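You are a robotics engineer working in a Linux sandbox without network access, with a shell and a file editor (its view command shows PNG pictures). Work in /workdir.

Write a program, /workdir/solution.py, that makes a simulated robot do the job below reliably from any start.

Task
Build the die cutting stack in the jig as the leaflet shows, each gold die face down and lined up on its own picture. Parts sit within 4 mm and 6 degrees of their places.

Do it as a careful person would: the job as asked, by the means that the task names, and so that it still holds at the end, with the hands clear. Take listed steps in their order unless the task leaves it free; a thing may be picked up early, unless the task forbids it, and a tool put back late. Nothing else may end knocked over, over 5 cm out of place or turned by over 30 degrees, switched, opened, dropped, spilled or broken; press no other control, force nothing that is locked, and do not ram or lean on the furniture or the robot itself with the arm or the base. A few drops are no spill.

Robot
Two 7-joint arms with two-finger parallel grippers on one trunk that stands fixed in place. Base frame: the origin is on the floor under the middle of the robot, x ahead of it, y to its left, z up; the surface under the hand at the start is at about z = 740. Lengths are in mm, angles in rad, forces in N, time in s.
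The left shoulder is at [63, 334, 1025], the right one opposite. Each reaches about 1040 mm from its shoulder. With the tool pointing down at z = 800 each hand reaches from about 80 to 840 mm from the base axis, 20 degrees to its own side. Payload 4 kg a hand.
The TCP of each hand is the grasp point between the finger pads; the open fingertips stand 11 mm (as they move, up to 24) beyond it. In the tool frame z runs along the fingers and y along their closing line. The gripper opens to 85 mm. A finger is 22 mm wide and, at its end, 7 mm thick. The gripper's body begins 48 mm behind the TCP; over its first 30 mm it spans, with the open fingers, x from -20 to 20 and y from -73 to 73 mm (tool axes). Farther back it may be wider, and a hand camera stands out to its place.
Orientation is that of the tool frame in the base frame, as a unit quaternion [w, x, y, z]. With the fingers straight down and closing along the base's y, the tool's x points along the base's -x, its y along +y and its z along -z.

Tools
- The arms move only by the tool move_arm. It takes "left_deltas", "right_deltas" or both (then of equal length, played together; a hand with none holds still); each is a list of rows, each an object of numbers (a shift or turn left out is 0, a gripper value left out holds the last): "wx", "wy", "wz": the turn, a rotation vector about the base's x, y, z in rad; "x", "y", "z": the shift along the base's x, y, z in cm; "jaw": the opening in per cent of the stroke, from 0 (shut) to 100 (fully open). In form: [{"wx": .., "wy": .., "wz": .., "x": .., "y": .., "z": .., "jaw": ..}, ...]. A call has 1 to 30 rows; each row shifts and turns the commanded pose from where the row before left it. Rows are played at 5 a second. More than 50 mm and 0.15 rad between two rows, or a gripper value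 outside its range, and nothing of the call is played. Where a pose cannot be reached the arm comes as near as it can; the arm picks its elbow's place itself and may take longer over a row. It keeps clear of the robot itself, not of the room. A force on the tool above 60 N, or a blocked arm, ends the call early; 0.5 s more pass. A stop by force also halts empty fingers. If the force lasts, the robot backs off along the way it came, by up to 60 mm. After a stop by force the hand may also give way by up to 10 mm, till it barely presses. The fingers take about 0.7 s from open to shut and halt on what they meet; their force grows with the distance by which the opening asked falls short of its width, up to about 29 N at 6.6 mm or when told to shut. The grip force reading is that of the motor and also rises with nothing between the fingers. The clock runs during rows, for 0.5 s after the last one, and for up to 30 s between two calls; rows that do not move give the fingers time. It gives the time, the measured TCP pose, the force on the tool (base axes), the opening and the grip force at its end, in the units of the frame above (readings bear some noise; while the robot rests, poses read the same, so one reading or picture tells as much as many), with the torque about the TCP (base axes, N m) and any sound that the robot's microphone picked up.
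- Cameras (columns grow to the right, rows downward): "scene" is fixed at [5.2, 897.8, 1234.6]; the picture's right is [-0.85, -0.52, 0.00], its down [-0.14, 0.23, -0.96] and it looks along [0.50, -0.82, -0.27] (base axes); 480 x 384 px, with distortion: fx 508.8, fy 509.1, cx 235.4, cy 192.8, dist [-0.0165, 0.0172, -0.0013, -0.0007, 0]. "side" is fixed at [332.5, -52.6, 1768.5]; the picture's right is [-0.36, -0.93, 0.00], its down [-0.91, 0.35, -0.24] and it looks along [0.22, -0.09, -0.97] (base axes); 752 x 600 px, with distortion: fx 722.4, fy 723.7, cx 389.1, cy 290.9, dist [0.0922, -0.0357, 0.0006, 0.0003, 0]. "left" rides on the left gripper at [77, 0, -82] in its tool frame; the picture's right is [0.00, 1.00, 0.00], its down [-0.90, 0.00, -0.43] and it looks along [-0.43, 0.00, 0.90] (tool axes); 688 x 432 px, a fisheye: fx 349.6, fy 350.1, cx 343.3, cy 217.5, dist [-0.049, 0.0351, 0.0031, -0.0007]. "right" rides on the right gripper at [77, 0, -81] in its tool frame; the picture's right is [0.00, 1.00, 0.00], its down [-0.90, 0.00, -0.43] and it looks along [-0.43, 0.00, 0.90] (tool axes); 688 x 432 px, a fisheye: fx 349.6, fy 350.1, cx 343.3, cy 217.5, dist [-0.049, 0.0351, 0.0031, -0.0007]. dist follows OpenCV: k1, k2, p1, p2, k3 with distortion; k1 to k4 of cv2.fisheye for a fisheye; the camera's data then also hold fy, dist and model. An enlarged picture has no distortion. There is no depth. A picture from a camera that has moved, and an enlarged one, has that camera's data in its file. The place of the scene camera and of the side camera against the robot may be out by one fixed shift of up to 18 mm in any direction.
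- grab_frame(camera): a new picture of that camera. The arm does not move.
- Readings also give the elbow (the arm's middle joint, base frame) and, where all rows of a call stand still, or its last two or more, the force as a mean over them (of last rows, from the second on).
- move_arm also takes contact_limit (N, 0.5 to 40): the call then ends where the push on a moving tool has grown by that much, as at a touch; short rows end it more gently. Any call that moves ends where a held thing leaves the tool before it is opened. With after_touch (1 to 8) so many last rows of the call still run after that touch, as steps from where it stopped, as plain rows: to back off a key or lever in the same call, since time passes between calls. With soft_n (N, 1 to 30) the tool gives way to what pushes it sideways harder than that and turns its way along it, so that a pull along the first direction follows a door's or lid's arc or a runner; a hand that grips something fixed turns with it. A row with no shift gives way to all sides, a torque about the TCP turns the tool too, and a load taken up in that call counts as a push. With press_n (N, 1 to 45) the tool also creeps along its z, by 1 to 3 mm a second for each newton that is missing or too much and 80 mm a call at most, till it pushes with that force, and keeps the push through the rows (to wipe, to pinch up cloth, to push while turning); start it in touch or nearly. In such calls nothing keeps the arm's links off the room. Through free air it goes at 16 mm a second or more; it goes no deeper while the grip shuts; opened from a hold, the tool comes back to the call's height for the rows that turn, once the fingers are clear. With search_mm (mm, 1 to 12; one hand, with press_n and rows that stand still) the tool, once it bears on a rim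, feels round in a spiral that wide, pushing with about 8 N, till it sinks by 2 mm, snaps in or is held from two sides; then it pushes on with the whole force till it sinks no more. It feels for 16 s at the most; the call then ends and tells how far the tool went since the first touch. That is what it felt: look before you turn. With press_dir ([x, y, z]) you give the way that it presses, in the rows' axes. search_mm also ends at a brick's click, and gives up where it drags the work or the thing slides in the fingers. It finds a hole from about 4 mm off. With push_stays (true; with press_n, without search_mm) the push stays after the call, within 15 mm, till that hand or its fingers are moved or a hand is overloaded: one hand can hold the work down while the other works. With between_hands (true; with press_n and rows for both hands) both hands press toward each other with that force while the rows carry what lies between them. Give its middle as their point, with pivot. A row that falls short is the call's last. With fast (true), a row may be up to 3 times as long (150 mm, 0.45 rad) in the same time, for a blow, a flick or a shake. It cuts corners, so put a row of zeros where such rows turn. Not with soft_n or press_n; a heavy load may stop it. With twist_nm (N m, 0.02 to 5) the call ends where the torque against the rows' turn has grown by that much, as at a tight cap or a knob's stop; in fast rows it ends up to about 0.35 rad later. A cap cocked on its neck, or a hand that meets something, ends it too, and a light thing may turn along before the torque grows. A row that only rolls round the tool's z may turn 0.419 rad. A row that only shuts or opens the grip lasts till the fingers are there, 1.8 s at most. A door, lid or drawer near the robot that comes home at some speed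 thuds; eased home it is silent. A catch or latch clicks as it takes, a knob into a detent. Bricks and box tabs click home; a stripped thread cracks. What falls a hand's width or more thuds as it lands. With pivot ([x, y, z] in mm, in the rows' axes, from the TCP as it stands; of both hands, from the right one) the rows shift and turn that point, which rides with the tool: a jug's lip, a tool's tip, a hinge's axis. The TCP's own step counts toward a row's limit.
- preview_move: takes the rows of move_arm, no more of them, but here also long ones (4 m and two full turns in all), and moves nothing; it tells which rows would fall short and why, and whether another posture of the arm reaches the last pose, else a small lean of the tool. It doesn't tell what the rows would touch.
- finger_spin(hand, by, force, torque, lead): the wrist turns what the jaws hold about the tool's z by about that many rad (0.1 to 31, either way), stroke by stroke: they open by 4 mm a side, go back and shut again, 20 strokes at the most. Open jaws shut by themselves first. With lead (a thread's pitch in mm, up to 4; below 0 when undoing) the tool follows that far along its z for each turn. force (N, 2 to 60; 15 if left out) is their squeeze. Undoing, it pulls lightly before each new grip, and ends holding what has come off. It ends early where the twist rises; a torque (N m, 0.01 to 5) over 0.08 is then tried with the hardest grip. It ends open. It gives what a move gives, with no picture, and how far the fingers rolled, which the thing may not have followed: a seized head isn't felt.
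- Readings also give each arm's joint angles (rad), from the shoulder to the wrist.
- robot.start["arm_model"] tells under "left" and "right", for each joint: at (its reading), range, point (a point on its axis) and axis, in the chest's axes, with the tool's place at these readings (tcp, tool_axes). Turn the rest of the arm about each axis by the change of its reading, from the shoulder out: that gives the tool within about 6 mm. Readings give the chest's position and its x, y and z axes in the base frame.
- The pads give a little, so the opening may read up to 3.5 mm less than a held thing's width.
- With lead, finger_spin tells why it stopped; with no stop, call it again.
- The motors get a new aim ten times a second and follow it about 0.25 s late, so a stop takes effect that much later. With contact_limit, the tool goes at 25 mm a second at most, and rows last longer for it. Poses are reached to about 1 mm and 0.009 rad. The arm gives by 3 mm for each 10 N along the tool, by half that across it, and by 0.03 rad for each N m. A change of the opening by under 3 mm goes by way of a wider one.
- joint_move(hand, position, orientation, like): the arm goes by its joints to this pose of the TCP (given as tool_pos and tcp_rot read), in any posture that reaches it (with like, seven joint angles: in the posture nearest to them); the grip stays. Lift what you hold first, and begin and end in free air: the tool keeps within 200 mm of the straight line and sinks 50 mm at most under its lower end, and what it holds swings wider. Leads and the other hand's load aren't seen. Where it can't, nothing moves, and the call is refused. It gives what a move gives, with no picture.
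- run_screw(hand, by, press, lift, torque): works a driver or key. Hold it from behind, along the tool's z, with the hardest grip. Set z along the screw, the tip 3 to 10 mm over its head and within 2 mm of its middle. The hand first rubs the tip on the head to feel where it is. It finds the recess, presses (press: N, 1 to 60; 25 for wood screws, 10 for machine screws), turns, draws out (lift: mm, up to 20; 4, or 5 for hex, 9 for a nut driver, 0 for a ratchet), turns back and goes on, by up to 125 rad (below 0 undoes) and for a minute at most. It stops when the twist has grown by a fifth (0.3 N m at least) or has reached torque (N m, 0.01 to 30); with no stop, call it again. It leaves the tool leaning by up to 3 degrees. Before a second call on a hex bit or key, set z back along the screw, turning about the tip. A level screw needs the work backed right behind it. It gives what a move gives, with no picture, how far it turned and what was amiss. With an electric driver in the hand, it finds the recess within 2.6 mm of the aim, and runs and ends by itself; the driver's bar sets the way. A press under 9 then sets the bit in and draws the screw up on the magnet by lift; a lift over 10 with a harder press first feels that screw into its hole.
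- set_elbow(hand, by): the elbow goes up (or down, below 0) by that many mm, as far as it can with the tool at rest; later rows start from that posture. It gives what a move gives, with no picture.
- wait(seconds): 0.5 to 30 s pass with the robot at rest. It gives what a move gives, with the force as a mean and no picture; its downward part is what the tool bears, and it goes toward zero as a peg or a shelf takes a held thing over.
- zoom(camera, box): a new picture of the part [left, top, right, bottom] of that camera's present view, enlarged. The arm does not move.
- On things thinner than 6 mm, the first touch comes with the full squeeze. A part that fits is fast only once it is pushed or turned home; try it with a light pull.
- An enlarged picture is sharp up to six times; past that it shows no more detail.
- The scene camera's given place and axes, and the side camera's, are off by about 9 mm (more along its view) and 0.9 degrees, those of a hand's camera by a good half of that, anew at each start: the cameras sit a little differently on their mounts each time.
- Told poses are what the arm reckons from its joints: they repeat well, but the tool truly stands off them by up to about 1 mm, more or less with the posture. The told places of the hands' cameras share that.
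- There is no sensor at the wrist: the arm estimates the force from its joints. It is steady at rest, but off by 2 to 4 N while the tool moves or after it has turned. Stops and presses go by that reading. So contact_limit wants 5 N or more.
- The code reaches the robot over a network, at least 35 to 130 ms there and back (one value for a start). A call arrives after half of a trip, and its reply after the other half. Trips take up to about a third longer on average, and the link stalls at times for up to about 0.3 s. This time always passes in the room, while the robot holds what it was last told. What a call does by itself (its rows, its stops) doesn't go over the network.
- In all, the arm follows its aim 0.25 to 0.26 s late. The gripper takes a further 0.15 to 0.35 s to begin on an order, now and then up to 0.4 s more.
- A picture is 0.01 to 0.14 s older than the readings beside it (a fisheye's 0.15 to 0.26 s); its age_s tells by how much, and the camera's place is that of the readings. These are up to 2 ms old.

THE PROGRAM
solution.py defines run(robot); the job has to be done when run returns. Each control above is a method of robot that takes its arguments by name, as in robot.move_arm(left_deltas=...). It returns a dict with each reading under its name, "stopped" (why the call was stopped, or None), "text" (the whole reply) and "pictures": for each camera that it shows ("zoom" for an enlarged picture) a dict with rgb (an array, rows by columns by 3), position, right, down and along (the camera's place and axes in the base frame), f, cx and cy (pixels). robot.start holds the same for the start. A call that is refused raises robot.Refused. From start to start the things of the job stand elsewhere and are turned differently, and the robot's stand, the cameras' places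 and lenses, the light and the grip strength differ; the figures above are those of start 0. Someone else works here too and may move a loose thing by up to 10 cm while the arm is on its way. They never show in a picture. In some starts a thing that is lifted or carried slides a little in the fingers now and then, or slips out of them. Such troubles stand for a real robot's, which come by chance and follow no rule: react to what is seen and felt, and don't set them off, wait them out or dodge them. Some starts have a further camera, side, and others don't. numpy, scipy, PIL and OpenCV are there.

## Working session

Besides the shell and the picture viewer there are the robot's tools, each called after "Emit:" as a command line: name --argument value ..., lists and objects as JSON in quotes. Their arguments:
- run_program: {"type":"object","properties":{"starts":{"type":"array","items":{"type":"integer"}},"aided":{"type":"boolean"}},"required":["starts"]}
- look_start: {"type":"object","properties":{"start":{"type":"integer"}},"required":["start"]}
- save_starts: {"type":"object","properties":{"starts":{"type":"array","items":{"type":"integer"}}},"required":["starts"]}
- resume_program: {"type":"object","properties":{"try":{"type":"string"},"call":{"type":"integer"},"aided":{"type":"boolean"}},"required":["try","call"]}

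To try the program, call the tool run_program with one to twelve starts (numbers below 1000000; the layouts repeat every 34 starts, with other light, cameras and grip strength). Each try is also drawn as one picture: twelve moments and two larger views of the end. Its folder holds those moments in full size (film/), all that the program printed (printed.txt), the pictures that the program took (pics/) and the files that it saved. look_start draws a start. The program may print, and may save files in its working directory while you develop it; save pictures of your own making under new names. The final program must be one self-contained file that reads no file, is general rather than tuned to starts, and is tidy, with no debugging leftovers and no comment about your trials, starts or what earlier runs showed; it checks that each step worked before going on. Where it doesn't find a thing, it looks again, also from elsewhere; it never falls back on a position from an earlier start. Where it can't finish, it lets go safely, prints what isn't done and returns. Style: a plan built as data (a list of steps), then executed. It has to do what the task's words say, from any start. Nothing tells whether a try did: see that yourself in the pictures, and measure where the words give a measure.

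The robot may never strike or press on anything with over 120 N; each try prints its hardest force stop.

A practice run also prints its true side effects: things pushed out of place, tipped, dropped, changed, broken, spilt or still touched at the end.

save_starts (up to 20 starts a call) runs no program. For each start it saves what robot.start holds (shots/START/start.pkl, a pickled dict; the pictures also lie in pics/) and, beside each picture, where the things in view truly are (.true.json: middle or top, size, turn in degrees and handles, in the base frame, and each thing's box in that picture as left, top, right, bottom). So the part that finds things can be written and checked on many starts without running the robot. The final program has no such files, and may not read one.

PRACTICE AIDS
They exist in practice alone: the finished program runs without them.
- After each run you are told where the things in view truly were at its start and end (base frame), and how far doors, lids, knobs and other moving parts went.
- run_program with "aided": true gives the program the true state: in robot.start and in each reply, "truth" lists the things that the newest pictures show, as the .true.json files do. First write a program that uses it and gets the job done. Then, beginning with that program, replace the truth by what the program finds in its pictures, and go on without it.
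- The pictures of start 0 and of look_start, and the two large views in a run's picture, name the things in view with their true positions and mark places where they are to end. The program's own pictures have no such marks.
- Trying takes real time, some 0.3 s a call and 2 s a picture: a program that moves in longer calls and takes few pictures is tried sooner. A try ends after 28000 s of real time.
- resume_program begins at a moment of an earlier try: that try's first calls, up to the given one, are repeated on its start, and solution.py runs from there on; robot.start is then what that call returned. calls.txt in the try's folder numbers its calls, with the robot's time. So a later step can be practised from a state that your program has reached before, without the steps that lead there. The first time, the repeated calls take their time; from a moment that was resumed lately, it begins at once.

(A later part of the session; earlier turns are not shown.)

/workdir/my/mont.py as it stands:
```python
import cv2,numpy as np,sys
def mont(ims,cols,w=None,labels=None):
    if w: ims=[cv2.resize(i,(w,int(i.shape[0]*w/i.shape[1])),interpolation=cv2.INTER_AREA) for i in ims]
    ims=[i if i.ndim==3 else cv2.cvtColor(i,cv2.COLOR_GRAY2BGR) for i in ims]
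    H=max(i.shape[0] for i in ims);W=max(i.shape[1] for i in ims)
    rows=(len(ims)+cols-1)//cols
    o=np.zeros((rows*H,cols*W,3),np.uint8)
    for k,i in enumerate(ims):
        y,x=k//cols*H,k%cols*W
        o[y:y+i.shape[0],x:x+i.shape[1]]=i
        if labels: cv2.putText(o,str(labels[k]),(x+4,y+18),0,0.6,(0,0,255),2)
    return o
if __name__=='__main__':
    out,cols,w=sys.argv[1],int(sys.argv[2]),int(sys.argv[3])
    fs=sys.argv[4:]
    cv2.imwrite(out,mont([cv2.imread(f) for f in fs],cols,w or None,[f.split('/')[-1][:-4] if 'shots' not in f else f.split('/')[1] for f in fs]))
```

```bash
cd /workdir; head -30 runs/050_start473/log.txt | cut -c1-220; ls runs/050_start473; cat my/lib.py; cat src/35_search*
```

```text
STEP 0 find the jig and calibrate the cameras on it 0.0 0.57
  18 cal right [ 416.   -109.4   789.28   -0.      0.   -179.94] [ 5.74  6.01 -1.81 -0.34  0.18 -0.17] [0.36 0.4  0.32 0.35 0.35 1.  ]
PRINT Trying to find the jig and calibrate the cameras on it: the right camera does not show the jig clearly
STEP 26 find the jig and calibrate the cameras on it 44.2 2.08
  44 cal right [ 416.11 -109.32  789.52   -0.     -0.    179.87] [ 5.3   6.24 -2.12 -0.32  0.2   0.01] [0.36 0.44 0.32 0.35 0.35 1.  ]
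PRINT Trying to find the jig and calibrate the cameras on it: the right camera does not show the jig clearly
STEP 52 find the jig and calibrate the cameras on it 82.5 3.25
  70 cal right [ 415.91 -109.52  790.03    0.      0.   -179.97] [ 5.8   6.04 -2.6  -0.37  0.14 -0.12] [0.36 0.43 0.33 0.37 0.32 1.  ]
PRINT Trying to find the jig and calibrate the cameras on it: the right camera does not show the jig clearly
STEP 78 find the jig and calibrate the cameras on it 120.4 4.34
  96 cal right [ 415.99 -109.46  790.14   -0.      0.   -179.96] [ 6.02  5.56 -2.79 -0.44  0.1  -0.13] [0.36 0.47 0.34 0.38 0.3  1.  ]
PRINT Trying to find the jig and calibrate the cameras on it: the right camera does not show the jig clearly
STEP 104 find the jig and calibrate the cameras on it 158.7 5.6
  122 cal right [ 415.66 -109.28  789.97    0.     -0.    179.92] [ 6.34  5.94 -2.7  -0.35 -0.07  0.05] [0.36 0.42 0.32 0.34 0.32 1.  ]
PRINT Trying to find the jig and calibrate the cameras on it: the right camera does not show the jig clearly
PRINT Not done: find the jig and calibrate the cameras on it; lay the bottom plate; seat the bottom plate; feel the height of the bottom plate; lay the topper sheet; centre the topper sheet; set the tulip die on its pict
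END 130
calls.txt
film
film.png
log.txt
pics
printed.txt
rec.pkl
solution.py
states.pkl
import glob,pickle,json,sys,re,time
sys.path.insert(0,'/workdir/my')
for _f in sorted(glob.glob('/workdir/src/*.py')): exec(compile(open(_f).read(),_f,'exec'))
from mont import mont
np.set_printoptions(precision=2, suppress=True, linewidth=170)
def pic(f):
    f=f[:-4] if f.endswith('.png') else f
    d=json.load(open(f+'.json')); d['rgb']=cv2.imread(f+'.png')[...,::-1].copy(); return d
def draw(v,pts=(),col=(255,0,0),im=None,r=1):
    im=np.ascontiguousarray(np.clip(v.rgb*(0.6+0.4*v.clear[...,None]),0,255).astype(np.uint8)[...,::-1]) if im is None else im
    if len(pts):
        for u in v.project(np.asarray(pts)[:,:3]):
            if abs(u).max()<5000: cv2.circle(im,(int(u[0]*16),int(u[1]*16)),int(r*16),col,-1,cv2.LINE_AA,4)
    return im
def undist(d,f=None,size=None):
    K=np.array([[d['f'],0,d['cx']],[0,d['fy'],d['cy']],[0,0,1.]]); h,w=d['rgb'].shape[:2]; f=f or d['f']; w,h=size or (w,h)
    N=np.array([[f,0,w/2],[0,f,h/2],[0,0,1.]])
    m=(cv2.fisheye.initUndistortRectifyMap if d['model']=='fisheye' else cv2.initUndistortRectifyMap)(K,np.array(d['dist'],float),np.eye(3),N,(w,h),cv2.CV_32FC1)
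    return dict(d,rgb=cv2.remap(d['rgb'],*m,cv2.INTER_LINEAR),f=f,cx=w/2,cy=h/2)
def truth(s):
    th={}
    for c in ['side','scene','left','right']:
        for t in json.load(open(f'/workdir/shots/{s}/pics/000_{c}.true.json'))['things']: th[(t['name'],tuple(t['centre']))]=t
    return list(th.values())
def six(p): return np.r_[p[:3,3],rotvec(p)]
def logof(run): return pickle.load(open(f'/workdir/runs/{run}/log.pkl','rb'))
def cal_of(run):
    o={}
    for l in open(f'runs/{run}/log.txt'):
        if l.startswith(('right [','left [')):
            a,b=[np.array(x.split(),float) for x in re.findall(r'\[(.*?)\]',l)]; o[l.split()[0]]=(nudge(a),nudge(b))
    return o
DEBUG=SHOW=TRUTH=lambda *a:None

class Run:
    "views of a dev run by call number"
    def __init__(s,run):
        s.d=glob.glob(f'/workdir/runs/{run}')[0]; s.rec=pickle.load(open(s.d+'/rec.pkl','rb')); s.S=pickle.load(open(s.d+'/states.pkl','rb'))
        s.z=dict(zip([i for i,r in enumerate(s.rec,1) if r[0]=='zoom'],sorted(glob.glob(s.d+'/pics/*_zoom.png'),key=lambda f:int(f.split('/')[-1].split('_')[0]))))
    def state(s,n): return s.S[max(c for c in s.S if c<n)]
    def reading(s,n): return next(r[2] for r in s.rec[:n][::-1] if 'time_s' in r[2])
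    def hand(s,n,side):
        h=Hand.__new__(Hand); h.side=side; h.frame,h.mount,_=s.state(n)['hands'][side]; h.note(s.reading(n)); return h
    def view(s,n):
        side=s.rec[n-1][1]['camera']; h=s.hand(n,side); o=s.hand(n,'left' if side=='right' else 'right')
        v=View(pic(s.z[n]),h.mount,h.frame); own=h.solids(); v.hide([own[1]]+own[4:]+o.solids(3.0)); return v
    def truth(s,n,name): return [t for t in s.rec[n-1][2].get('truth',[]) if name in t['name']]


Sighting = namedtuple("Sighting", "pose share")
IN_PLANE = (4, 4, 0.01, 0.01, 0.01, 6)


class Raster:
    """A square of places in the x-y plane of a pose, in which patterns are searched."""

    def __init__(self, centre, half, step):
        ticks = np.arange(-half, half + step / 2, step)
        self.places = np.stack(np.meshgrid(ticks, ticks), -1)
        self.centre, self.step = centre, step

    def picture(self, view, z=0.0):
        """The plane as seen from straight above, and where it is visible."""
        points = carry(self.centre, at_height(self.places, z))
        pixels = view.project(points)
        blur = max(0.8, 0.4 * self.step * np.median(view.pixels_per_mm(points)))
        return (sample(cv2.GaussianBlur(view.rgb, (0, 0), blur), pixels),
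                sample(view.clear, pixels) > 0.99)

    def edge_maps(self, view, contrast=3.0):
        """Cosine and sine of twice the edges' direction, fading where there is no edge."""
        image, seen = self.picture(view)
        across, down = (cv2.Sobel(image, -1, *order, scale=1 / 8) for order in ((1, 0), (0, 1)))
        maps = np.stack([(down ** 2 - across ** 2).sum(-1), -2 * (across * down).sum(-1),
                         (down ** 2 + across ** 2).sum(-1)], -1)
        maps *= cv2.erode(seen.astype(np.uint8), np.ones((5, 5)))[..., None]
        maps = cv2.GaussianBlur(maps, (0, 0), 0.7)
        return maps[..., :2] / (maps[..., 2:] + contrast ** 2)

    def correlate(self, maps, points, weights):
        """For every place, the weighted sum of the maps at the points around it."""
        cells = np.round(np.asarray(points)[:, :2] / self.step).astype(int)
        half, size = abs(cells).max(), len(self.places)
        total = np.zeros((size, size), np.float32)
        for layer, column in zip(np.moveaxis(maps, -1, 0), np.transpose(weights)):
            padded = np.pad(layer, half)
            for (x, y), weight in zip(cells + half, column):
                total += np.float32(weight) * padded[y:y + size, x:x + size]
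        return total

    def match_edges(self, maps, edges, yaw):
        edges = carry_edges(turn(z=yaw), edges)
        twice = 2 * np.arctan2(edges[:, 4], edges[:, 3])
        return self.correlate(maps, edges, np.c_[np.cos(twice), np.sin(twice)] / len(edges))

    def peaks(self, score, yaws, count=1, spacing=20.0):
        """The poses at which `score(yaw)` is highest, the best first."""
        best = np.full(self.places.shape[:2], -np.inf)
        best_yaw = np.zeros(best.shape)
        for yaw in yaws:
            scores = score(yaw)
            best_yaw[scores > best] = yaw
            best = np.maximum(best, scores)
        found = []
        for _ in range(count):
            cell = np.unravel_index(np.argmax(best), best.shape)
            found.append(Sighting(self.centre @ level_pose(*self.places[cell], 0, best_yaw[cell]),
                                  best[cell]))
            best[norm(self.places - self.places[cell], axis=-1) < spacing] = -np.inf
        return found


def fit_shape(views, edges, pose, spread=IN_PLANE, reaches=(3, 2, 1, 0.7, 0.5),
              strength=colour_change):
    """The shape's pose refined on the pictures, and the share of its outline that they show."""
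    fit = fit_edges(views, [edges] * len(views), lambda values, k: pose @ nudge(values),
                    spread, reaches, strength, floor=2.0)
    return Sighting(pose @ nudge(fit.values), fit.share)


def find_shapes(view, edges, near, radius, turned, **options):
    """Sightings of a shape in the plane of the pose `near`, up to `radius` mm and `turned`
    degrees away from that pose, the clearest first."""
    size = norm(edges[:, :2], axis=1).max()
    raster = Raster(near, radius + size, max(1.0, (radius + size) / 130))
    maps = raster.edge_maps(view)
    nearby = norm(raster.places, axis=-1) <= radius
    yaws = np.linspace(-turned, turned, 2 * int(np.radians(turned) * size / 2.2) + 3)
    peaks = raster.peaks(lambda yaw: raster.match_edges(maps, edges, yaw) * nearby, yaws,
                         count=3 + int(radius / 25), spacing=np.clip(radius / 8, 2, 20))
    return sorted((fit_shape([view], edges, peak.pose, **options) for peak in peaks),
                  key=lambda sighting: -sighting.share)
```

View /workdir/runs/050_start473/pics/008_zoom.png

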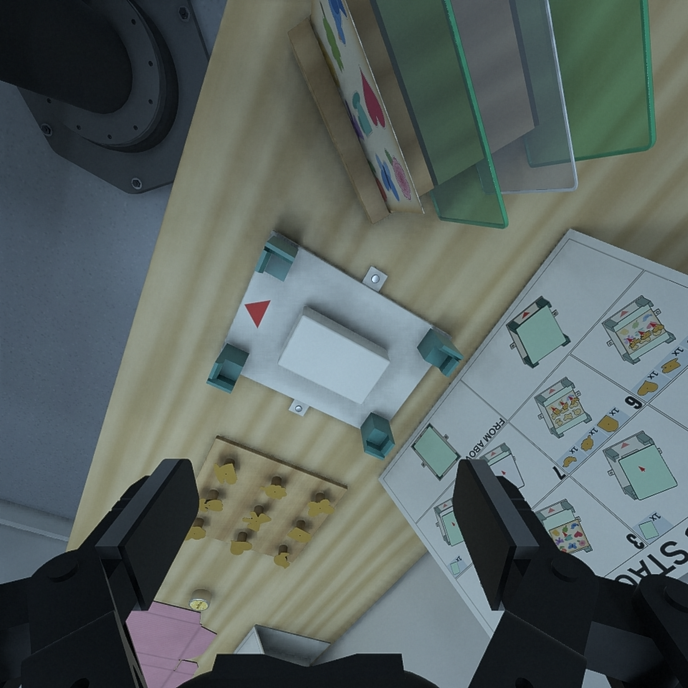

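```bash
cd /workdir; cat src/30_pictures*; cat src/10_parts*; ls runs | wc -l; ls runs | tail -70 | tr '\n' ' '
```

```text
# ---------------------------------------------------------------- pictures

def sample(image, pixels):
    """The image at fractional pixel places; zero outside of it."""
    pixels = np.nan_to_num(np.clip(pixels, -1e4, 1e4)).astype(np.float32)
    flat = pixels.reshape(len(pixels), -1, 2)
    values = cv2.remap(image, flat[..., 0], flat[..., 1], cv2.INTER_LINEAR)
    return values.reshape(pixels.shape[:-1] + image.shape[2:])


class View:
    """An undistorted picture placed in `frame`; `mount` corrects the camera's told pose."""

    def __init__(self, picture, mount=np.eye(4), frame=np.eye(4)):
        self.rgb = np.asarray(picture["rgb"], np.float32)
        self.smooth = cv2.GaussianBlur(self.rgb, (0, 0), 0.8)
        self.focal = picture["f"]
        self.centre = np.array([picture["cx"], picture["cy"]])
        axes = np.array([picture["right"], picture["down"], picture["along"]]).T
        self.told = inv(frame) @ shift(*picture["position"]) @ turn(*rotvec(axes))
        self.pose = self.told @ mount
        self.clear = np.zeros(self.rgb.shape[:2], np.float32)
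        self.clear[3:-3, 3:-3] = 1

    def project(self, points):
        local = (np.asarray(points, float) - self.pose[:3, 3]) @ self.pose[:3, :3]
        return local[..., :2] / np.maximum(local[..., 2:], 1.0) * self.focal + self.centre

    def pixels_per_mm(self, points):
        depth = (np.asarray(points, float) - self.pose[:3, 3]) @ self.pose[:3, 2]
        return self.focal / np.maximum(depth, 1.0)

    def project_edges(self, edges):
        """Pixel places of edge samples and the normals of the edges there."""
        pixels = self.project(edges[:, :3])
        way = unit(self.project(edges[:, :3] + 0.1 * edges[:, 3:]) - pixels)
        return pixels, np.c_[-way[:, 1], way[:, 0]]

    def cover(self, solids):
        """The mask of what convex solids, each given by its corners, cover."""
        mask = np.zeros(self.clear.shape, np.uint8)
        for corners in solids:
            if carry(inv(self.pose), corners)[:, 2].max() < 5:
                continue
            pixels = np.clip(self.project(corners), -2e4, 2e4)
            hull = cv2.convexHull(np.round(pixels * 8).astype(np.int32))
            cv2.fillConvexPoly(mask, hull, 1, shift=3)
        return mask.astype(np.float32)

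    def hide(self, solids):
        self.clear = self.clear * (1 - self.cover(solids))

    def sees(self, points):
        return sample(self.clear, self.project(points)) > 0.99


def silhouette(view, edges, solids):
    """Picks the edge samples on the outline of the solids; tells which normals point out."""
    mask = view.cover(solids)
    pixels, normals = view.project_edges(edges)
    ahead = sample(mask, pixels + 1.6 * normals)
    behind = sample(mask, pixels - 1.6 * normals)
    return np.where(abs(behind - ahead) > 0.9, np.sign(behind - ahead), 0)


def colour_change(slope, scale):
    return norm(slope, axis=-1)


def brightening(slope, scale):
    return slope[..., 0] + slope[..., 1]


def fading(red, green, blue):
    """A measure for outlines seen from above, out across which this mix of colours fades."""
    return lambda slope, scale: -slope @ np.array([red, green, blue])


def stripe(width):
    """A measure that peaks in the middle of a stripe `width` mm wide."""
    def measure(slope, scale):
        half = max(1, round(width * scale / 2))
        both = -(np.roll(slope, half, 1) * np.roll(slope, -half, 1)).sum(-1)
        both[:, :half] = both[:, -half:] = 0
        return np.sqrt(np.maximum(both, 0))
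    return measure


def seek_edges(view, edges, reach, strength, floor):
    """Finds the picture's strongest edge within `reach` mm across each sample."""
    pixels, normals = view.project_edges(edges)
    scale = np.median(view.pixels_per_mm(edges[:, :3]))
    span = int(np.clip(reach * scale, 2, 60)) + 2
    steps = np.arange(-span, span + 1.0)
    line = pixels[:, None] + steps[:, None] * normals[:, None]
    side = np.c_[normals[:, 1], -normals[:, 0]][:, None]
    profile = sum(sample(view.smooth, line + k * side) for k in (-1.5, 0, 1.5)) / 3
    power = strength((profile[:, 2:] - profile[:, :-2]) / 2, scale)
    before, middle, after = power[:, :-2], power[:, 1:-1], power[:, 2:]
    peaks = (middle >= before) & (middle > after) & (middle > floor)
    peaks &= sample(view.clear, line[:, 2:-2]) > 0.99
    nearness = 1 - 0.5 * (steps[2:-2] / span) ** 2
    pick = np.arange(len(edges)), np.argmax(peaks * middle * nearness, 1)
    bend = np.minimum(before[pick] - 2 * middle[pick] + after[pick], -1e-6)
    offset = steps[2:-2][pick[1]] + (before[pick] - after[pick]) / (2 * bend)
    return peaks[pick], pixels + offset[:, None] * normals, normals


Fit = namedtuple("Fit", "values share shares")


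def fit_edges(views, models, place, spread, reaches, strength=colour_change, floor=3.0):
    """Fits parameters so that modelled edges fall on the edges in the pictures.

    `models` holds the edge samples for each view and `place(values, k)` gives their pose for
    view k. The values start at zero and are expected to stay within about `spread`. The result
    tells which share of the visible samples found an edge within the last of the `reaches`.
    """
    spread = np.asarray(spread, float)
    values = np.zeros(len(spread))

    def misses(trial, matches):
        parts = []
        for k, (points, found, normals, scale) in enumerate(matches):
            points = carry(place(trial, k), points)
            parts.append(((views[k].project(points) - found) * normals).sum(1) / scale)
        return parts

    for reach in reaches:
        matches, visible = [], []
        for k, (view, model) in enumerate(zip(views, models)):
            edges = carry_edges(place(values, k), model)
            seen = view.sees(edges[:, :3])
            good, found, normals = seek_edges(view, edges, reach, strength, floor)
            good &= seen
            matches.append((model[good, :3], found[good], normals[good],
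                            view.pixels_per_mm(edges[good, :3])))
            visible.append(seen.sum())
        for _ in range(5):
            miss = np.concatenate(misses(values, matches))
            slopes = np.stack([(np.concatenate(misses(values + step, matches)) - miss) / 1e-3
                               for step in 1e-3 * np.eye(len(values))], 1)
            weighted = slopes.T / ((reach / 4) ** 2 + miss ** 2) / 10
            values = values - np.linalg.solve(weighted @ slopes + np.diag(spread ** -2),
                                              weighted @ miss + values / spread ** 2)
    hits = np.array([(abs(part) < reaches[-1]).sum() for part in misses(values, matches)])
    counts = np.maximum(visible, [len(model) / 3 for model in models])
    return Fit(values, hits.sum() / counts.sum(), hits / counts)

# ---------------------------------------------------------------- the things

TABLE_Z = 740.0
WORK_CENTRE = (620.0, -80.0)

# The jig's frame: origin in the middle of the pocket's floor, x away from the red arrow, z up.
JIG_BASE, LEDGE_HEIGHT, WALL_HEIGHT, POST_HEIGHT, LEAD_IN = 8.0, 42.0, 12.0, 18.0, 4.0
POST_INNER = np.array([93.4, 56.4])
POCKET = np.array([115.4, 78.4])
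POST_OUTER = np.array([123.4, 86.4])
ARROW = np.array([(-122.9, 0.0), (-97.7, 19.7), (-97.7, -19.7)])
SLOT_FLOOR, RACK_LEAN = -40.0, 1.5
PEG_TOP = -14.0

# A flat part's frame: origin in its middle, x along its length, y across, z out of its face.
Flat = namedtuple("Flat", "name length width thickness green")
PLATE = Flat("green plate", 229.0, 155.0, 3.2, True)
SHEET = Flat("topper sheet", 152.0, 152.0, 0.3, False)
SHIM = Flat("milky shim", 229.0, 155.0, 0.8, False)
RIM_WIDTH = 2.5

DIE_THICKNESS = 0.8
PRINT_INSET = 1.0

SHEET_LEVEL = PLATE.thickness
SHIM_LEVEL = SHEET_LEVEL + SHEET.thickness + DIE_THICKNESS
TOP_LEVEL = SHIM_LEVEL + SHIM.thickness
204
044_start330 044_start331 044_start332 044_start333 044_start334 044_start335 044_start336 044_start337 044_start338 044_start339 044_start349 045_start333 046_start333 046_start344 046_start353 046_start356 046_start362 046_start364 046_start365 046_start366 046_start367 046_start373 047_start408 047_start411 047_start414 047_start417 047_start420 047_start423 047_start426 047_start429 047_start432 047_start435 047_start438 047_start441 048_start1 048_start10 048_start13 048_start16 048_start19 048_start22 048_start25 048_start28 048_start3 048_start31 048_start5 048_start7 049_start19 049_start443 049_start444 049_start446 049_start447 049_start449 049_start450 049_start452 049_start453 049_start455 049_start456 049_start458 050_start459 050_start461 050_start462 050_start464 050_start465 050_start467 050_start468 050_start470 050_start471 050_start473 050_start474 050_start475 
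```

```bash
cd /workdir; cut -c1-200 runs/050_start459/log.txt | head -40; cat my/calls.py; cat src/62_laying*
```

```text
STEP 0 find the jig and calibrate the cameras on it 0.0 0.48
  18 cal right [ 682.24 -160.57  789.24    0.      0.     -0.07] [-0.   -2.37 -4.7  -0.29 -0.01 -0.34] [0.84 0.82 0.9  0.99 0.87 0.98]
  31 cal left [ 682.73 -159.85  789.56    0.      0.     -0.16] [-4.    1.3   2.23 -0.03 -0.15 -0.19] [0.9  0.88 0.91 0.95 0.82 1.  ]
STEP 32 lay the bottom plate 69.3 3.37
  36 standing green plate [-65.93 251.44  37.28] [0.99 0.77] 0.88
  36 standing green plate [-87.77 297.26  37.16] [0.98 0.98] 0.98
  36 standing green plate [-113.54  339.96   37.17] [0.98 0.67] 0.83
  36 standing green plate [-55.38 257.82  37.17] [0.75 0.59] 0.67
  36 standing green plate [-113.65  339.9    37.17] [0.99 0.68] 0.84
  36 standing green plate [-103.31  343.8    37.58] [0.75 0.7 ] 0.72
  36 standing green plate [-71.7  248.61  37.28] [0.94 0.82] 0.88
  36 standing green plate [-111.21  284.74   37.22] [0.77 0.5 ] 0.64
  36 standing green plate [-77.4  302.65  37.18] [0.77 0.66] 0.72
  36 standing green plate [-134.96  270.95   37.38] [0.76 0.43] 0.59
  36 standing green plate [-143.7   323.95   37.26] [0.55 0.47] 0.51
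  36 standing green plate [-102.93  232.83   37.22] [0.7  0.55] 0.62
  36 standing green plate [-140.53  267.36   37.49] [0.67 0.42] 0.55
  36 standing green plate [-61.06 367.57  37.27] [0.44 0.42] 0.43
  36 standing green plate [-54.64 314.64  37.17] [0.58 0.61] 0.59
  36 standing green plate [-32.32 269.91  37.23] [0.68 0.52] 0.6
  36 standing green plate [-32.31 213.83  37.5 ] [0.37 0.26] 0.31
  36 standing green plate [-162.62  313.93   37.28] [0.42 0.42] 0.42
  36 standing green plate [-54.43 314.78  37.18] [0.59 0.61] 0.6
  36 standing green plate [-81.   357.04  37.25] [0.52 0.62] 0.57
  36 standing green plate [-56.27 201.62  37.58] [0.37 0.4 ] 0.39
  36 standing green plate [-121.82  223.08   37.28] [0.44 0.44] 0.44
  36 standing green plate [-154.18  260.5    37.35] [0.6  0.37] 0.48
  36 standing green plate [-10.08 225.73  37.53] [0.58 0.23] 0.41
  36 standing green plate [-49.24 373.87  37.37] [0.42 0.46] 0.44
  36 standing green plate [ -2.67 229.67  37.52] [0.56 0.14] 0.35
  36 standing green plate [-78.81 192.9   37.54] [0.48 0.67] 0.57
  36 standing green plate [-35.43 324.93  37.25] [0.48 0.52] 0.5
  36 standing green plate [-119.48  273.59   37.6 ] [0.7  0.45] 0.58
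  36 standing green plate [-18.51 277.32  37.24] [0.64 0.49] 0.57
  36 tint [-0.03  0.  ]
  36 tint [0.28 0.39]
  36 tint [0.35 0.36]
  39 standing green plate [-64.04 253.36  36.98] [1. 1.] 1.0
  42 standing green plate [-63.71 253.07  36.86] [0.97 0.99] 0.98
  43 gripped left 3.1 [ 0.8 -0.5  0. ]
# usage: calls.py RUN a b [name]
from lib import *
rec=pickle.load(open(glob.glob(f'runs/{sys.argv[1]}*')[0]+'/rec.pkl','rb')); side='right'
for n in range(int(sys.argv[2]),min(len(rec),int(sys.argv[3]))+1):
    k,kw,r=rec[n-1]
    if k=='zoom':
        if len(sys.argv)>4: print(n,'zoom',[(t['centre'],t['yaw'],t['tilt']) for t in r.get('truth',[]) if sys.argv[4] in t['name']])
    else: print(n,k[:5],len(kw.get('right_deltas',[])),[a for a in kw if 'deltas' not in a][:1],r['time_s'],r[side+'_tool_pos'],r[side+'_contact_force'],r[side+'_finger_gap'],r[side+'_gripper_force'],(r['stopped'] or '')[:60])


# ---------------------------------------------------------------- laying flat parts

RACK_SIDE = (-40.0, 280.0, 70.0)
# Depth, lean and offset of the left hand's grip; the later ones reach a rack that is farther off.
DRAW_GRIPS = ((36, 10, 0), (33, 20, 0), (28, 30, 0), (28, 30, -25), (28, 35, -50))
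DRAW_HEIGHT = PLATE.width + 20
LAY_DEPTH, LAY_TILT = 16.0, 40.0
SHEET_CREEP = 8.0


def edge_grip(part, sign, depth, lean, offset=0.0):
    """The tool's pose in a flat part's frame, at its left (+1) or right (-1) long edge."""
    return (shift(offset, sign * (part.width / 2 - depth)) @ turn(z=sign * lean)
            @ turn(x=sign * 90) @ shift(z=-TIP_SHUT))


def hinged(part, level, angle, back=0.0):
    """The part as a lid that is open by `angle`, its foot `back` mm from its final place."""
    return (shift(0, part.width / 2 - back, level) @ turn(x=-angle)
            @ shift(0, -part.width / 2, part.thickness / 2))


def lay(job, part, level):
    """Brings a flat part from the rack into the jig.

    After a slip it may lie in the jig already. Its twin farther back in the rack does not count.
    """
    pose = find_in_rack(job, part)
    if pose is not None and pose[1, 3] < job.drawn_at.get(level, np.inf) + 60:
        in_left = grip_in_rack(job, part, pose)
        job.drawn_at[level] = pose[1, 3]
        draw_out(job.left)
        in_right = hand_over(job, part, in_left)
        close_like_lid(job, part, level, in_right)
    elif see_lying(job, part, level) is None:
        raise Trouble(f"the {part.name} is neither in the rack nor in the jig")


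def find_in_rack(job, part):
    for left_eye, right_eye in (((0, 20, 380), (-20, -440, 350)),
                                ((-60, -50, 400), (-120, -400, 380)),
                                ((30, 110, 400), (40, -420, 300))):
        job.right.move(job.right.viewpoint(RACK_SIDE, right_eye, 180), jaw=STROKE)
        job.left.move(job.left.viewpoint(RACK_SIDE, left_eye, 180), jaw=STROKE)
        pose = find_standing(job.both_look(RACK_SIDE, 290), part, RACK_SIDE, 230)
        if pose is not None:
            return pose
    return None


def check_standing(job, part, pose):
    views = job.both_look(carry(pose, (0, part.width / 2 - 20, 0)), 160)
    seen = fit_standing(views, part, pose)
    if seen.share < 0.6:
        raise Trouble(f"the {part.name} is no longer where it was")
    return seen.pose


def close_on(hand, part):
    hand.set_jaw(0, 10)
    DEBUG('gripped', hand.side, hand.gap, hand.force)
    if abs(hand.gap - part.thickness) > 1.2:
        raise Trouble(f"the {hand.side} fingers did not close on the {part.name}")


def grip_in_rack(job, part, pose):
    """The left hand takes the part by its top edge; gives the part's pose in that hand."""
    hand = job.left
    for depth, lean, offset in DRAW_GRIPS:
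        grip = edge_grip(part, 1, depth, lean, offset)
        if hand.stretch(shift(z=DRAW_HEIGHT) @ pose @ grip) < EASY_STRETCH:
            break
    hand.move(shift(z=100) @ pose @ grip, shift(z=52) @ pose @ grip, jaw=30)
    pose = check_standing(job, part, pose)
    hand.move(shift(z=38) @ pose @ grip, pose @ grip, step=5, contact_limit=8)
    pose = check_standing(job, part, pose)
    close_on(hand, part)
    return inv(hand.pose) @ pose


def draw_out(hand):
    """Lifts the part out of its slot, and on till it is above its neighbours."""
    hand.way_down = [shift(z=DRAW_HEIGHT) @ hand.pose, hand.pose]
    hand.move(shift(z=45) @ hand.way_down[1], step=8)
    hand.move(hand.way_down[0])


def measure_held(part, holder, watcher, held):
    """The part's pose in the holding hand, as the other hand sees it."""
    pose = holder.pose @ held
    for step_aside in (shift(-50, 0, 30), shift(0, 50 * watcher.sign, 0), shift()):
        view = watcher.look(pose[:3, 3], part.length / 2 + 55, holder)
        seen = find_shapes(view, face_edges(part), pose, 45, 15, spread=(5, 5, 1, 1, 0.5, 5),
                           reaches=(4, 3, 2, 1, 0.7) if part is SHEET else (5, 3, 2, 2))[0]
        DEBUG('held', holder.side, six(inv(pose) @ seen.pose), seen.share, holder.gap)
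        if seen.share > 0.7:
            return inv(holder.pose) @ seen.pose
        watcher.move(step_aside @ watcher.aim)
    raise Trouble(f"the {part.name} is not seen in the {holder.side} hand")


def watching_jig(hand):
    return hand.viewpoint((0, 0, 40), (-30, 190, 340), 180)


def hand_over(job, part, in_left):
    """The right hand takes the part by its other long edge; gives its pose in that hand.

    The left hand points straight across, so that its wrist stays bent and cannot flip over.
    """
    left, right = job.left, job.right
    left.move(shift(left.home[0, 3] + 200, 100, 220) @ turn(x=90), step=25, swing=5)
    pose = left.pose @ measure_held(part, left, right, in_left)
    grip = pose @ edge_grip(part, -1, LAY_DEPTH, 15)
    right.move(grip @ shift(z=-60), jaw=40)
    right.move(grip, step=15)
    close_on(right, part)
    held = inv(right.pose) @ pose
    left.set_jaw(40)
    left.way_down = []
    return held


def close_like_lid(job, part, level, held):
    """Stands the part on its left edge, then lowers its right edge on the lower finger."""
    hand, tilt = job.right, np.radians(LAY_TILT)
    back = SHEET_CREEP if part is SHEET else max(0, part.thickness * np.sin(tilt) - 0.5)
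    standing = hinged(part, level, LAY_TILT, back)
    hand.way_down = [shift(0, -10, 70) @ standing @ inv(held), standing @ inv(held)]
    job.left.move(job.left.aim @ shift(z=-70), watching_jig(job.left), jaw=STROKE)
    hand.move(hand.way_down[0], shift(0, -3, 24) @ hand.way_down[1], step=20, swing=4)
    tool = standing @ inv(measure_held(part, hand, job.left, held))
    hand.move(shift(0, -3, 24) @ tool, shift(z=1) @ tool, step=4, swing=2)
    DEBUG('down', hand.force)

    def tip(gap):
        return carry(tool, (-PAD_WIDTH / 2, gap / 2, tip_reach(gap)))

    def edge(angle):
        return carry(hinged(part, level, angle, back * angle / LAY_TILT),
                     (0, -part.width / 2, -part.thickness / 2))

    under = tip(part.thickness) - edge(LAY_TILT)
    gap = (part.thickness + 4 - under[2]) / np.cos(tilt)
    lowest = level + 7.5 * np.cos(tilt) + 2
    path = [edge(angle) + under for angle in np.arange(LAY_TILT - 10, 0, -1.0)]
    path = [point for point in path if point[2] > lowest][::-3][::-1]
    x, outside = under[0], -POCKET[1] - 0.5
    way_out = [(x, outside + 7.5 * np.sin(tilt), lowest), (x, outside, level + 2),
               (x, outside - 5, level + 2)]
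    hand.way_down = []
    hand.set_jaw(gap, 4)
    hand.move(*[shift(*point - tip(gap)) @ tool for point in path], step=10)
    hand.move(*[shift(*point - tip(gap)) @ tool for point in way_out], step=1.5)
    hand.move(shift(0, -25, 10) @ hand.aim, shift(0, -40, 130) @ hand.aim)


def slide_to_middle(hand, pose):
    """Slides a flat part from this pose to the middle of the jig, with two fingertips."""
    x, y, yaw = *pose[:2, 3], yaw_of(pose)
    hand.drag(carry(pose, (-24, 0, 0)), 60, turn(z=-0.3 * yaw) @ inv(level_pose(x, y, 0, yaw)))


def see_lying(job, part, level):
    """The part's pose if it lies on top of the stack, else None.

    The colour of the rim beyond the sheet tells whether a plate or the shim lies on top.
    """
    home, edges = hinged(part, level, 0), rim_edges(part, RIM_WIDTH / 2)
    ends = edges[abs(edges[:, 0]) > SHEET.length / 2 + 5, :3]
    loosely = dict(spread=(3, 3, 3, 3, 3, 3), reaches=(7, 5, 4, 3), strength=stripe(RIM_WIDTH))
    if part is SHEET:
        edges, loosely["strength"] = print_edges(), colour_change
    job.left.move(watching_jig(job.left), jaw=STROKE)
    for eye in ((0, -60, 270), (-60, -90, 280), (10, -30, 300)):
        job.right.move(job.right.viewpoint((0, 0, 0), eye, 180), jaw=STROKE)
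        views = job.both_look(home[:3, 3], part.length / 2 + 50)
        pose = find_shapes(views[1], edges, home, 40, 20, **loosely)[0].pose
        pose, share = fit_shape(views, edges, pose, **loosely)
        in_colour = part is SHEET or is_green(views, carry(pose, ends)) == part.green
        DEBUG('laid', part.name, six(inv(home) @ pose), share, in_colour)
        if share > 0.8 and in_colour:
            return pose
    return None


def seat(job, part, level):
    """Sees that a plate or the shim lies level in the pocket; slides it in if it does not."""
    for _ in range(5):
        pose = see_lying(job, part, level)
        if pose is None:
            break
        distance, angle = apart(pose, hinged(part, level, 0))
        if distance < 4.5 and angle < 2.2:
            job.left.swing_home()
            return
        slide_to_middle(job.right, pose @ shift(z=part.thickness / 2))
    raise Trouble(f"the {part.name} does not lie in the pocket")


def feel_plate(job):
    """Touches the bottom plate; its height corrects what the right camera has told."""
    hand = job.right
    higher = hand.touch_down(hand.poise(np.array([-50, -20, PLATE.thickness]), 20))
    hand.lift_off()
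    DEBUG('felt', higher, hand.frame[2, 3] + higher)
    if abs(higher) > 4.5:
        raise Trouble("the bottom plate does not lie flat in the jig")
    hand.adopt_frame(shift(z=higher))
    hand.mount = inv(hand.camera) @ shift(z=-higher) @ hand.camera @ hand.mount


def look_at_sheet(job, covered):
    """Measures the sheet by its print, or by its rim once that is covered; gives the view."""
    hand = job.right
    for eye in ((10, 0, 210), (-50, -40, 230), (20, -60, 250)):
        hand.move(hand.viewpoint((0, 0, 0), eye, 180), jaw=STROKE)
        view = hand.look((0, 0, 0), 120)
        if covered:
            seen = find_shapes(view, rim_edges(SHEET), job.sheet, 15, 8, reaches=(3, 2, 2),
                               strength=fading(1, -1, 0))
        else:
            seen = find_shapes(view, print_edges(), job.sheet, 45, 20)
        DEBUG('sheet', six(seen[0].pose)[[0, 1, 5]], seen[0].share)
        if seen[0].share > 0.6:
            job.sheet = seen[0].pose
            return view
    raise Trouble("the topper sheet is not seen on the plate")


def centre_sheet(job):
    job.left.swing_home()
    for tolerance in (1.0, 1.0, 1.2, 1.2, 1.5, 2.0):
        look_at_sheet(job, covered=False)
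        if max(norm(job.sheet[:2, 3]), abs(yaw_of(job.sheet)) * 1.5) < tolerance:
            return
        slide_to_middle(job.right, job.sheet)
    raise Trouble("the topper sheet could not be centred")
```

```bash
cd /workdir; grep -v standing runs/050_start459/log.txt | cut -c1-200 | sed -n 5,30p; python3 my/calls.py 050_start459 43 62; sed -n 50,64p runs/050_start459/calls.txt | cut -c1-250
```

```text
  36 tint [-0.03  0.  ]
  36 tint [0.28 0.39]
  36 tint [0.35 0.36]
  43 gripped left 3.1 [ 0.8 -0.5  0. ]
  47 held left [-4.33  2.25 -0.61  0.13 -0.4  -0.14] 1.0 3.1
  50 gripped right 3.1 [4.1 2.  4.9]
  STOP 53 move_arm stopped in row 8 (right hand): the held thing left the tool; the commanded pose is now the measured one
PRINT Trying to lay the bottom plate: stopped in row 8 (right hand): the held thing left the tool; the commanded pose is now the measured one
STEP 61 lay the bottom plate 132.0 6.34
  65 tint [-0.04 -0.  ]
  65 tint [0.36 0.35]
  69 tint [-0.14 -0.03]
  69 laid green plate [ 23.47 -10.74   6.21   1.15   1.5    0.32] 0.55 False
  72 tint [ 0.15 -0.04]
  72 laid green plate [ -1.95 -16.24   2.82   7.31   4.81  -0.02] 0.61 False
  75 tint [ 0.18 -0.03]
  75 laid green plate [-4.24 -4.09  5.17  2.26 -2.04 -0.65] 0.57 False
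PRINT Trying to lay the bottom plate: the green plate is neither in the rack nor in the jig
STEP 83 lay the bottom plate 172.3 10.12
  87 tint [-0.04 -0.  ]
  87 tint [0.36 0.36]
  91 tint [ 0.2  -0.12]
  91 laid green plate [  2.9  -11.91   3.54   7.04  -0.09   0.07] 0.45 False
  94 tint [ 0.16 -0.05]
  94 laid green plate [ -2.13 -16.63   2.72   7.97   5.48  -0.08] 0.61 False
  97 tint [-0.02 -0.11]
43 move_ 0 [] 87.8 [572.8, -243.8, 1145.2] [2.8, 2.9, -0.1] 85.2 0.1 
44 move_ 0 [] 90.0 [572.7, -243.7, 1145.2] [3.6, 3.4, 0.9] 85.2 0.1 
45 move_ 0 [] 91.8 [572.7, -243.7, 1145.2] [3.8, 3.1, -1.1] 85.2 0.0 
46 move_ 0 [] 96.5 [572.7, -243.8, 1145.2] [5.1, 2.9, -1.1] 85.2 0.0 
48 move_ 8 [] 99.5 [560.8, -260.5, 1004.0] [5.4, 2.7, 1.8] 40.3 0.0 
49 move_ 7 [] 101.5 [586.0, -205.6, 1004.7] [3.6, 2.2, 2.0] 40.3 0.2 
50 move_ 7 [] 104.2 [586.0, -205.5, 1005.2] [4.1, 2.0, 4.9] 3.1 34.8 
51 move_ 0 [] 106.3 [586.0, -205.6, 1004.4] [5.4, 2.3, 1.2] 3.1 34.6 
52 move_ 0 [] 109.7 [585.9, -205.8, 1004.2] [4.8, 2.1, 3.5] 3.1 34.4 
53 move_ 16 [] 111.8 [635.6, -211.4, 983.6] [3.3, 4.1, 0.4] 0.0 31.4 stopped in row 8 (right hand): the held thing left the tool;
54 move_ 0 [] 113.0 [635.5, -212.1, 982.5] [4.5, 3.0, 0.3] 0.0 31.6 
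55 move_ 0 [] 114.2 [635.8, -212.1, 982.5] [5.1, 3.3, 0.7] 0.0 31.1 
56 move_ 0 [] 115.4 [635.8, -212.1, 982.4] [4.9, 3.7, 1.4] 0.0 31.4 
57 joint 0 ['hand'] 122.9 [635.8, -212.2, 982.5] [5.0, 2.2, 1.3] 0.0 31.5 
58 move_ 3 [] 124.9 [635.8, -212.2, 982.5] [5.1, 1.5, 0.7] 14.9 0.2 
59 move_ 3 [] 126.1 [625.5, -238.6, 993.0] [6.3, 2.9, 1.2] 14.9 0.0 
60 move_ 4 [] 127.5 [626.0, -238.6, 1039.7] [3.9, 2.3, 1.4] 14.9 0.0 
61 joint 0 ['hand'] 132.0 [419.9, -429.6, 1100.4] [3.5, 1.8, -1.4] 14.9 0.0 
62 move_ 18 [] 136.2 [571.7, -243.3, 1144.6] [6.2, 2.7, -1.7] 85.2 0.2 
50 104.2 s move_arm
51 106.3 s move_arm
52 109.7 s move_arm
53 111.8 s move_arm
54 113.0 s move_arm
55 114.2 s move_arm
56 115.4 s move_arm
57 122.9 s joint_move
58 124.9 s move_arm
59 126.1 s move_arm
60 127.5 s move_arm
61 132.0 s joint_move
62 136.2 s move_arm
63 140.0 s move_arm
64 140.1 s zoom
```

```bash
cd /workdir; cat src/50_hand* src/70_plan*
```

```text
# ---------------------------------------------------------------- the hands

class Trouble(Exception):
    """A step did not go as planned."""


class Stopped(Trouble):
    """The robot ended a move early."""


def tip_reach(gap):
    """How far the fingertips stand beyond the TCP at this opening."""
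    return TIP_SHUT - FINGER_LINK + np.sqrt(FINGER_LINK ** 2 - (gap / 2 - 5.0) ** 2)


def tool_boxes(gap):
    """The hand and wrist as boxes (low corner, high corner) in the tool frame."""
    tip, inner, span = tip_reach(gap), gap / 2, 64 + 9 * gap / STROKE
    boxes = [((-38, -45, -145), (38, 45, -66)), ((-20, -span, -95), (20, span, -48)),
             ((-46, -46, -355), (46, 46, -140)), ((30, -25, -125), (112, 25, -70))]
    for half, outer, back, front in ((11, 8, tip - 38, tip), (8, 16, tip - 38, tip - 6),
                                     (20, 22, tip - 46, tip - 37), (20, 38, tip - 60, tip - 45),
                                     (20, 50, -50, tip - 59)):
        outer = min(inner + outer, span)
        boxes += [((-half, inner, back), (half, outer, front)),
                  ((-half, -outer, back), (half, -inner, front))]
    return np.array(boxes, float)


def box_corners(low, high):
    return np.array(list(product(*zip(low, high))), float)


def pointing_down(x, y, z, yaw):
    return level_pose(x, y, z, yaw) @ turn(y=180)


class Hand:
    """One arm with its gripper and its camera. Its poses are given in `frame`."""

    def __init__(self, robot, side):
        self.robot, self.side = robot, side
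        self.sign = 1 if side == "left" else -1
        self.frame, self.mount = np.eye(4), np.eye(4)
        self.shoulder = np.array(SHOULDER) * [1, self.sign, 1]
        self.home = pointing_down(HOME[0], HOME[1] * self.sign, HOME[2], 90 * self.sign)
        self.note(robot.start)
        self.aim = self.pose
        self.way_down = []
        self.lens = (robot.start["pictures"].get(side)
                     or robot.grab_frame(camera=side)["pictures"][side])
        self.camera = inv(self.pose) @ View(self.lens).pose

    def adopt_frame(self, frame):
        self.frame = self.frame @ frame
        self.pose, self.aim, self.home = (inv(frame) @ p for p in (self.pose, self.aim, self.home))
        self.shoulder = carry(inv(frame), self.shoulder)

    def note(self, reply):
        w, x, y, z = reply[self.side + "_tcp_rot"]
        spin = Rotation.from_quat([x, y, z, w]).as_rotvec(degrees=True)
        self.pose = inv(self.frame) @ shift(*reply[self.side + "_tool_pos"]) @ turn(*spin)
        self.gap = reply[self.side + "_finger_gap"]
        self.squeeze = reply[self.side + "_gripper_force"]
        self.force = np.array(reply[self.side + "_contact_force"])  # DEBUG
        self.joints = np.array(reply[self.side + "_joint angles"])  # DEBUG

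    def heading(self, pose):
        """The tool's yaw, counted so that the wrist's stop lies at the ends of the range."""
        return wrap(yaw_of(pose) + 10 * self.sign)

    def rows(self, poses, step, swing):
        """Rows from the present aim through the poses, `step` mm and `swing` degrees at most."""
        path = [self.aim]
        for pose in poses:
            sweep = self.heading(pose) - self.heading(path[-1])
            if abs(sweep) > 150:
                halfway = turn(z=sweep / 2) @ path[-1]
                halfway[:3, 3] = (path[-1][:3, 3] + pose[:3, 3]) / 2
                path.append(halfway)
            path.append(pose)
        rows = []
        for last, pose in zip(self.frame @ path, self.frame @ path[1:]):
            way, spin = pose[:3, 3] - last[:3, 3], rotvec(pose @ inv(last))
            count = max(1, int(np.ceil(max(norm(way) / step, norm(spin) / swing))))
            numbers = np.r_[way / 10, np.radians(spin)] / count
            rows += [dict(zip(("x", "y", "z", "wx", "wy", "wz"), numbers.tolist()))
                     for _ in range(count)]
        return rows

    def play(self, rows, goal, touching=False, **options):
        """Plays the rows. In free air, the measured pose then keeps the aim from drifting."""
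        rows = rows + [{"x": 0.0}] * 2
        for first in range(0, len(rows), 30):
            reply = self.robot.move_arm(**{self.side + "_deltas": rows[first:first + 30]},
                                        **options)
            self.note(reply)
            if reply["stopped"]:
                self.aim = self.pose
                raise Stopped(reply["stopped"])
        goal = self.pose if goal is None else goal
        self.aim = goal if touching else blend(goal, self.pose, 0.4)
        distance, angle = apart(self.pose, goal)
        if distance > 8 or angle > 3:
            self.aim = self.pose
            raise Trouble(f"the {self.side} hand fell short by {distance:.0f} mm, {angle:.0f} deg")

    def move(self, *poses, step=35.0, swing=7.0, jaw=None, **options):
        """Goes through the poses; the fingers go to the opening `jaw` on the way."""
        rows = self.rows(poses, step, swing)
        if jaw is not None:
            rows[0]["jaw"] = float(np.clip(100 * jaw / STROKE, 0, 100))
        self.play(rows, poses[-1], **options)

    def touch_down(self, pose, give=2.5):
        """Sinks to the pose and on, till the arm gives by `give` mm on what lies there.

        Tells how much higher than the pose that is.
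        """
        self.move(shift(z=25) @ pose, shift(z=8) @ pose, step=20)
        for depth in give + np.array([0, 1.5, 3, 4.5]):
            self.move(shift(z=-depth) @ pose, step=3, touching=True)
            if self.pose[2, 3] - self.aim[2, 3] > give - 0.8:
                return self.pose[2, 3] - pose[2, 3]
        raise Trouble("the fingertips found nothing to bear on")

    def set_jaw(self, gap, step=STROKE):
        count = int(np.ceil(abs(gap - self.gap) / step + 1e-6))
        gaps = np.linspace(self.gap, gap, count + 1)[1:]
        self.play([{"jaw": float(np.clip(100 * g / STROKE, 0, 100))} for g in gaps], self.aim)

    def bearing(self, point):
        """The direction in which the point lies from the shoulder."""
        x, y = point[:2] - self.shoulder[:2]
        return np.degrees(np.arctan2(y, x))

    def poise(self, point, gap):
        """Brings the fingertips over a point; gives the pose in which they will bear on it."""
        upright = pointing_down(*point[:2], point[2] + 45, self.bearing(point) + 180)
        pose = self.within_reach(upright, point)
        half = np.array([PAD_WIDTH / 2, gap / 2 + PAD_THICKNESS, 0])
        tips = carry(pose @ shift(z=tip_reach(gap)), box_corners(-half, half))
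        pose = shift(*point - tips[tips[:, 2] < tips[:, 2].min() + 0.2].mean(0)) @ pose
        self.move(self.within_reach(shift(z=60) @ pose, point), jaw=gap)
        return pose

    def lift_off(self):
        """Rises from a thing that is left behind, till the camera sees all of it."""
        with suppress(Stopped):
            self.move(shift(z=10) @ self.pose, step=10)
        risen = shift(z=45) @ self.aim
        self.move(self.within_reach(risen, carry(risen, (0, 0, TIP_SHUT))), step=15)

    def drag(self, point, gap, motion):
        """Sets the fingertips on a point of a flat thing and takes it through a short motion."""
        self.touch_down(self.poise(point, gap))
        tips = carry(inv(self.pose), point)
        self.move(motion @ self.aim, step=4, swing=3, touching=True)
        x, y, _ = carry(motion, point) - carry(self.pose, tips)
        DEBUG('drag', six(motion)[5], x, y, self.force)
        self.move(shift(0.7 * x, 0.7 * y) @ self.aim, touching=True)
        self.lift_off()

    def let_go(self):
        """Takes what is held back to where it can rest, opens the fingers and draws them back."""
        with suppress(Trouble):
            if self.way_down and self.squeeze > HOLDING_FORCE and self.gap > 0.1:
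                self.move(*self.way_down, step=10, swing=3, contact_limit=8)
        self.way_down = []
        with suppress(Trouble):
            self.set_jaw(self.gap + 15)
            self.move(self.aim @ shift(z=-30))

    def swing_home(self):
        """Rises, then goes home by the joints, into the posture that all moves start from."""
        risen = shift(z=max(0, self.home[2, 3] - 60 - self.aim[2, 3])) @ self.aim
        with suppress(Trouble):
            self.move(self.within_reach(risen, risen[:3, 3]))
        pose = self.frame @ self.home
        x, y, z, w = Rotation.from_matrix(pose[:3, :3]).as_quat().tolist()
        self.note(self.robot.joint_move(hand=self.side, position=pose[:3, 3].tolist(),
                                        orientation=[w, x, y, z], like=list(HOME_POSTURE)))
        self.aim = self.pose

    def stretch(self, pose):
        """How far the wrist is from the shoulder at this pose of the tool."""
        return norm(carry(pose, (0, 0, -WRIST_LENGTH)) - self.shoulder)

    def within_reach(self, pose, pivot):
        """The pose, leant about the pivot to or from the shoulder as far as the reach demands."""
        x, y = unit(pivot[:2] - self.shoulder[:2]) * np.sign(self.stretch(pose) - LEAST_STRETCH)
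        for lean in range(60):
            leant = about(pivot, turn(y * lean, -x * lean)) @ pose
            if LEAST_STRETCH < self.stretch(leant) < EASY_STRETCH:
                break
        return leant

    def viewpoint(self, target, eye, yaw):
        """The tool pose with the camera at target + eye and the target clear of the fingers."""
        slant = np.degrees(np.arctan2(norm(eye[:2]), eye[2])) * unit(np.cross((0, 0, 1.0), eye))
        pose = (shift(*target) @ shift(*eye) @ turn(*slant) @ turn(z=yaw)
                @ turn(y=170 + CAMERA_PITCH) @ shift(*-self.camera[:3, 3]))
        return self.within_reach(pose, target)

    def solids(self, margin=1.0):
        return [carry(self.pose, box_corners(low - margin, high + margin))
                for low, high in tool_boxes(self.gap)]

    def snap(self, target, radius):
        """An enlarged picture of what lies within `radius` mm of the target."""
        local = carry(inv(self.pose @ self.camera @ self.mount), target)
        local[2] = max(local[2], 20.0)
        ends = (local[:2] + radius * np.array([(-1, -0.1), (1, 0.1)])) / local[2]
        angle = np.arctan(norm(ends, axis=1, keepdims=True))
        bent = angle * (1 + sum(k * angle ** (2 * n + 2) for n, k in enumerate(self.lens["dist"])))
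        pixels = unit(ends) * bent * self.lens["f"] + [self.lens["cx"], self.lens["cy"]]
        size = np.array(self.lens["rgb"].shape[1::-1])
        low = np.clip(pixels.min(0), 0, size - 12)
        high = np.clip(pixels.max(0), low + 12, size)
        reply = self.robot.zoom(camera=self.side, box=[int(v) for v in (*low, *high)])
        return View(reply["pictures"]["zoom"], self.mount, self.frame)

    def look(self, target, radius, other=None):
        """Like `snap`, with this hand's fingers and the other hand masked out."""
        view, own = self.snap(target, radius), self.solids()
        view.hide([own[1]] + own[4:] + (other.solids(3.0) if other else []))
        return view


# ---------------------------------------------------------------- the plan

ATTEMPTS = 5
Step = namedtuple("Step", "words action arguments", defaults=[()])
PLAN = [
    Step("find the jig and calibrate the cameras on it", calibrate),
    Step("lay the bottom plate", lay, (PLATE, 0.0)),
    Step("seat the bottom plate", seat, (PLATE, 0.0)),
    Step("feel the height of the bottom plate", feel_plate),
    Step("lay the topper sheet", lay, (SHEET, SHEET_LEVEL)),
    Step("centre the topper sheet", centre_sheet),
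    *[Step(f"set the {name} die on its picture", set_die, (name,)) for name in DIES],
    Step("check all dies", check_dies),
    Step("lay the shim", lay, (SHIM, SHIM_LEVEL)),
    Step("seat the shim", seat, (SHIM, SHIM_LEVEL)),
    Step("lay the top plate", lay, (PLATE, TOP_LEVEL)),
    Step("seat the top plate", seat, (PLATE, TOP_LEVEL)),
    Step("check the finished stack", check_stack),
]


def carry_out(robot, job, step):
    """Does a step, from its beginning again if it goes wrong; tells whether it is done."""
    for _ in range(ATTEMPTS):
        STEP(job, step)
        try:
            step.action(job, *step.arguments)
            return True
        except (Trouble, robot.Refused) as trouble:
            print(f"Trying to {step.words}: {trouble}")
            job.clear_hands()
    return False


def run(robot):
    job = Job(robot)
    for number, step in enumerate(PLAN):
        if not carry_out(robot, job, step):
            print("Not done:", "; ".join(step.words for step in PLAN[number:]))
            return
    job.clear_hands()
    print("The stack is built.")
```

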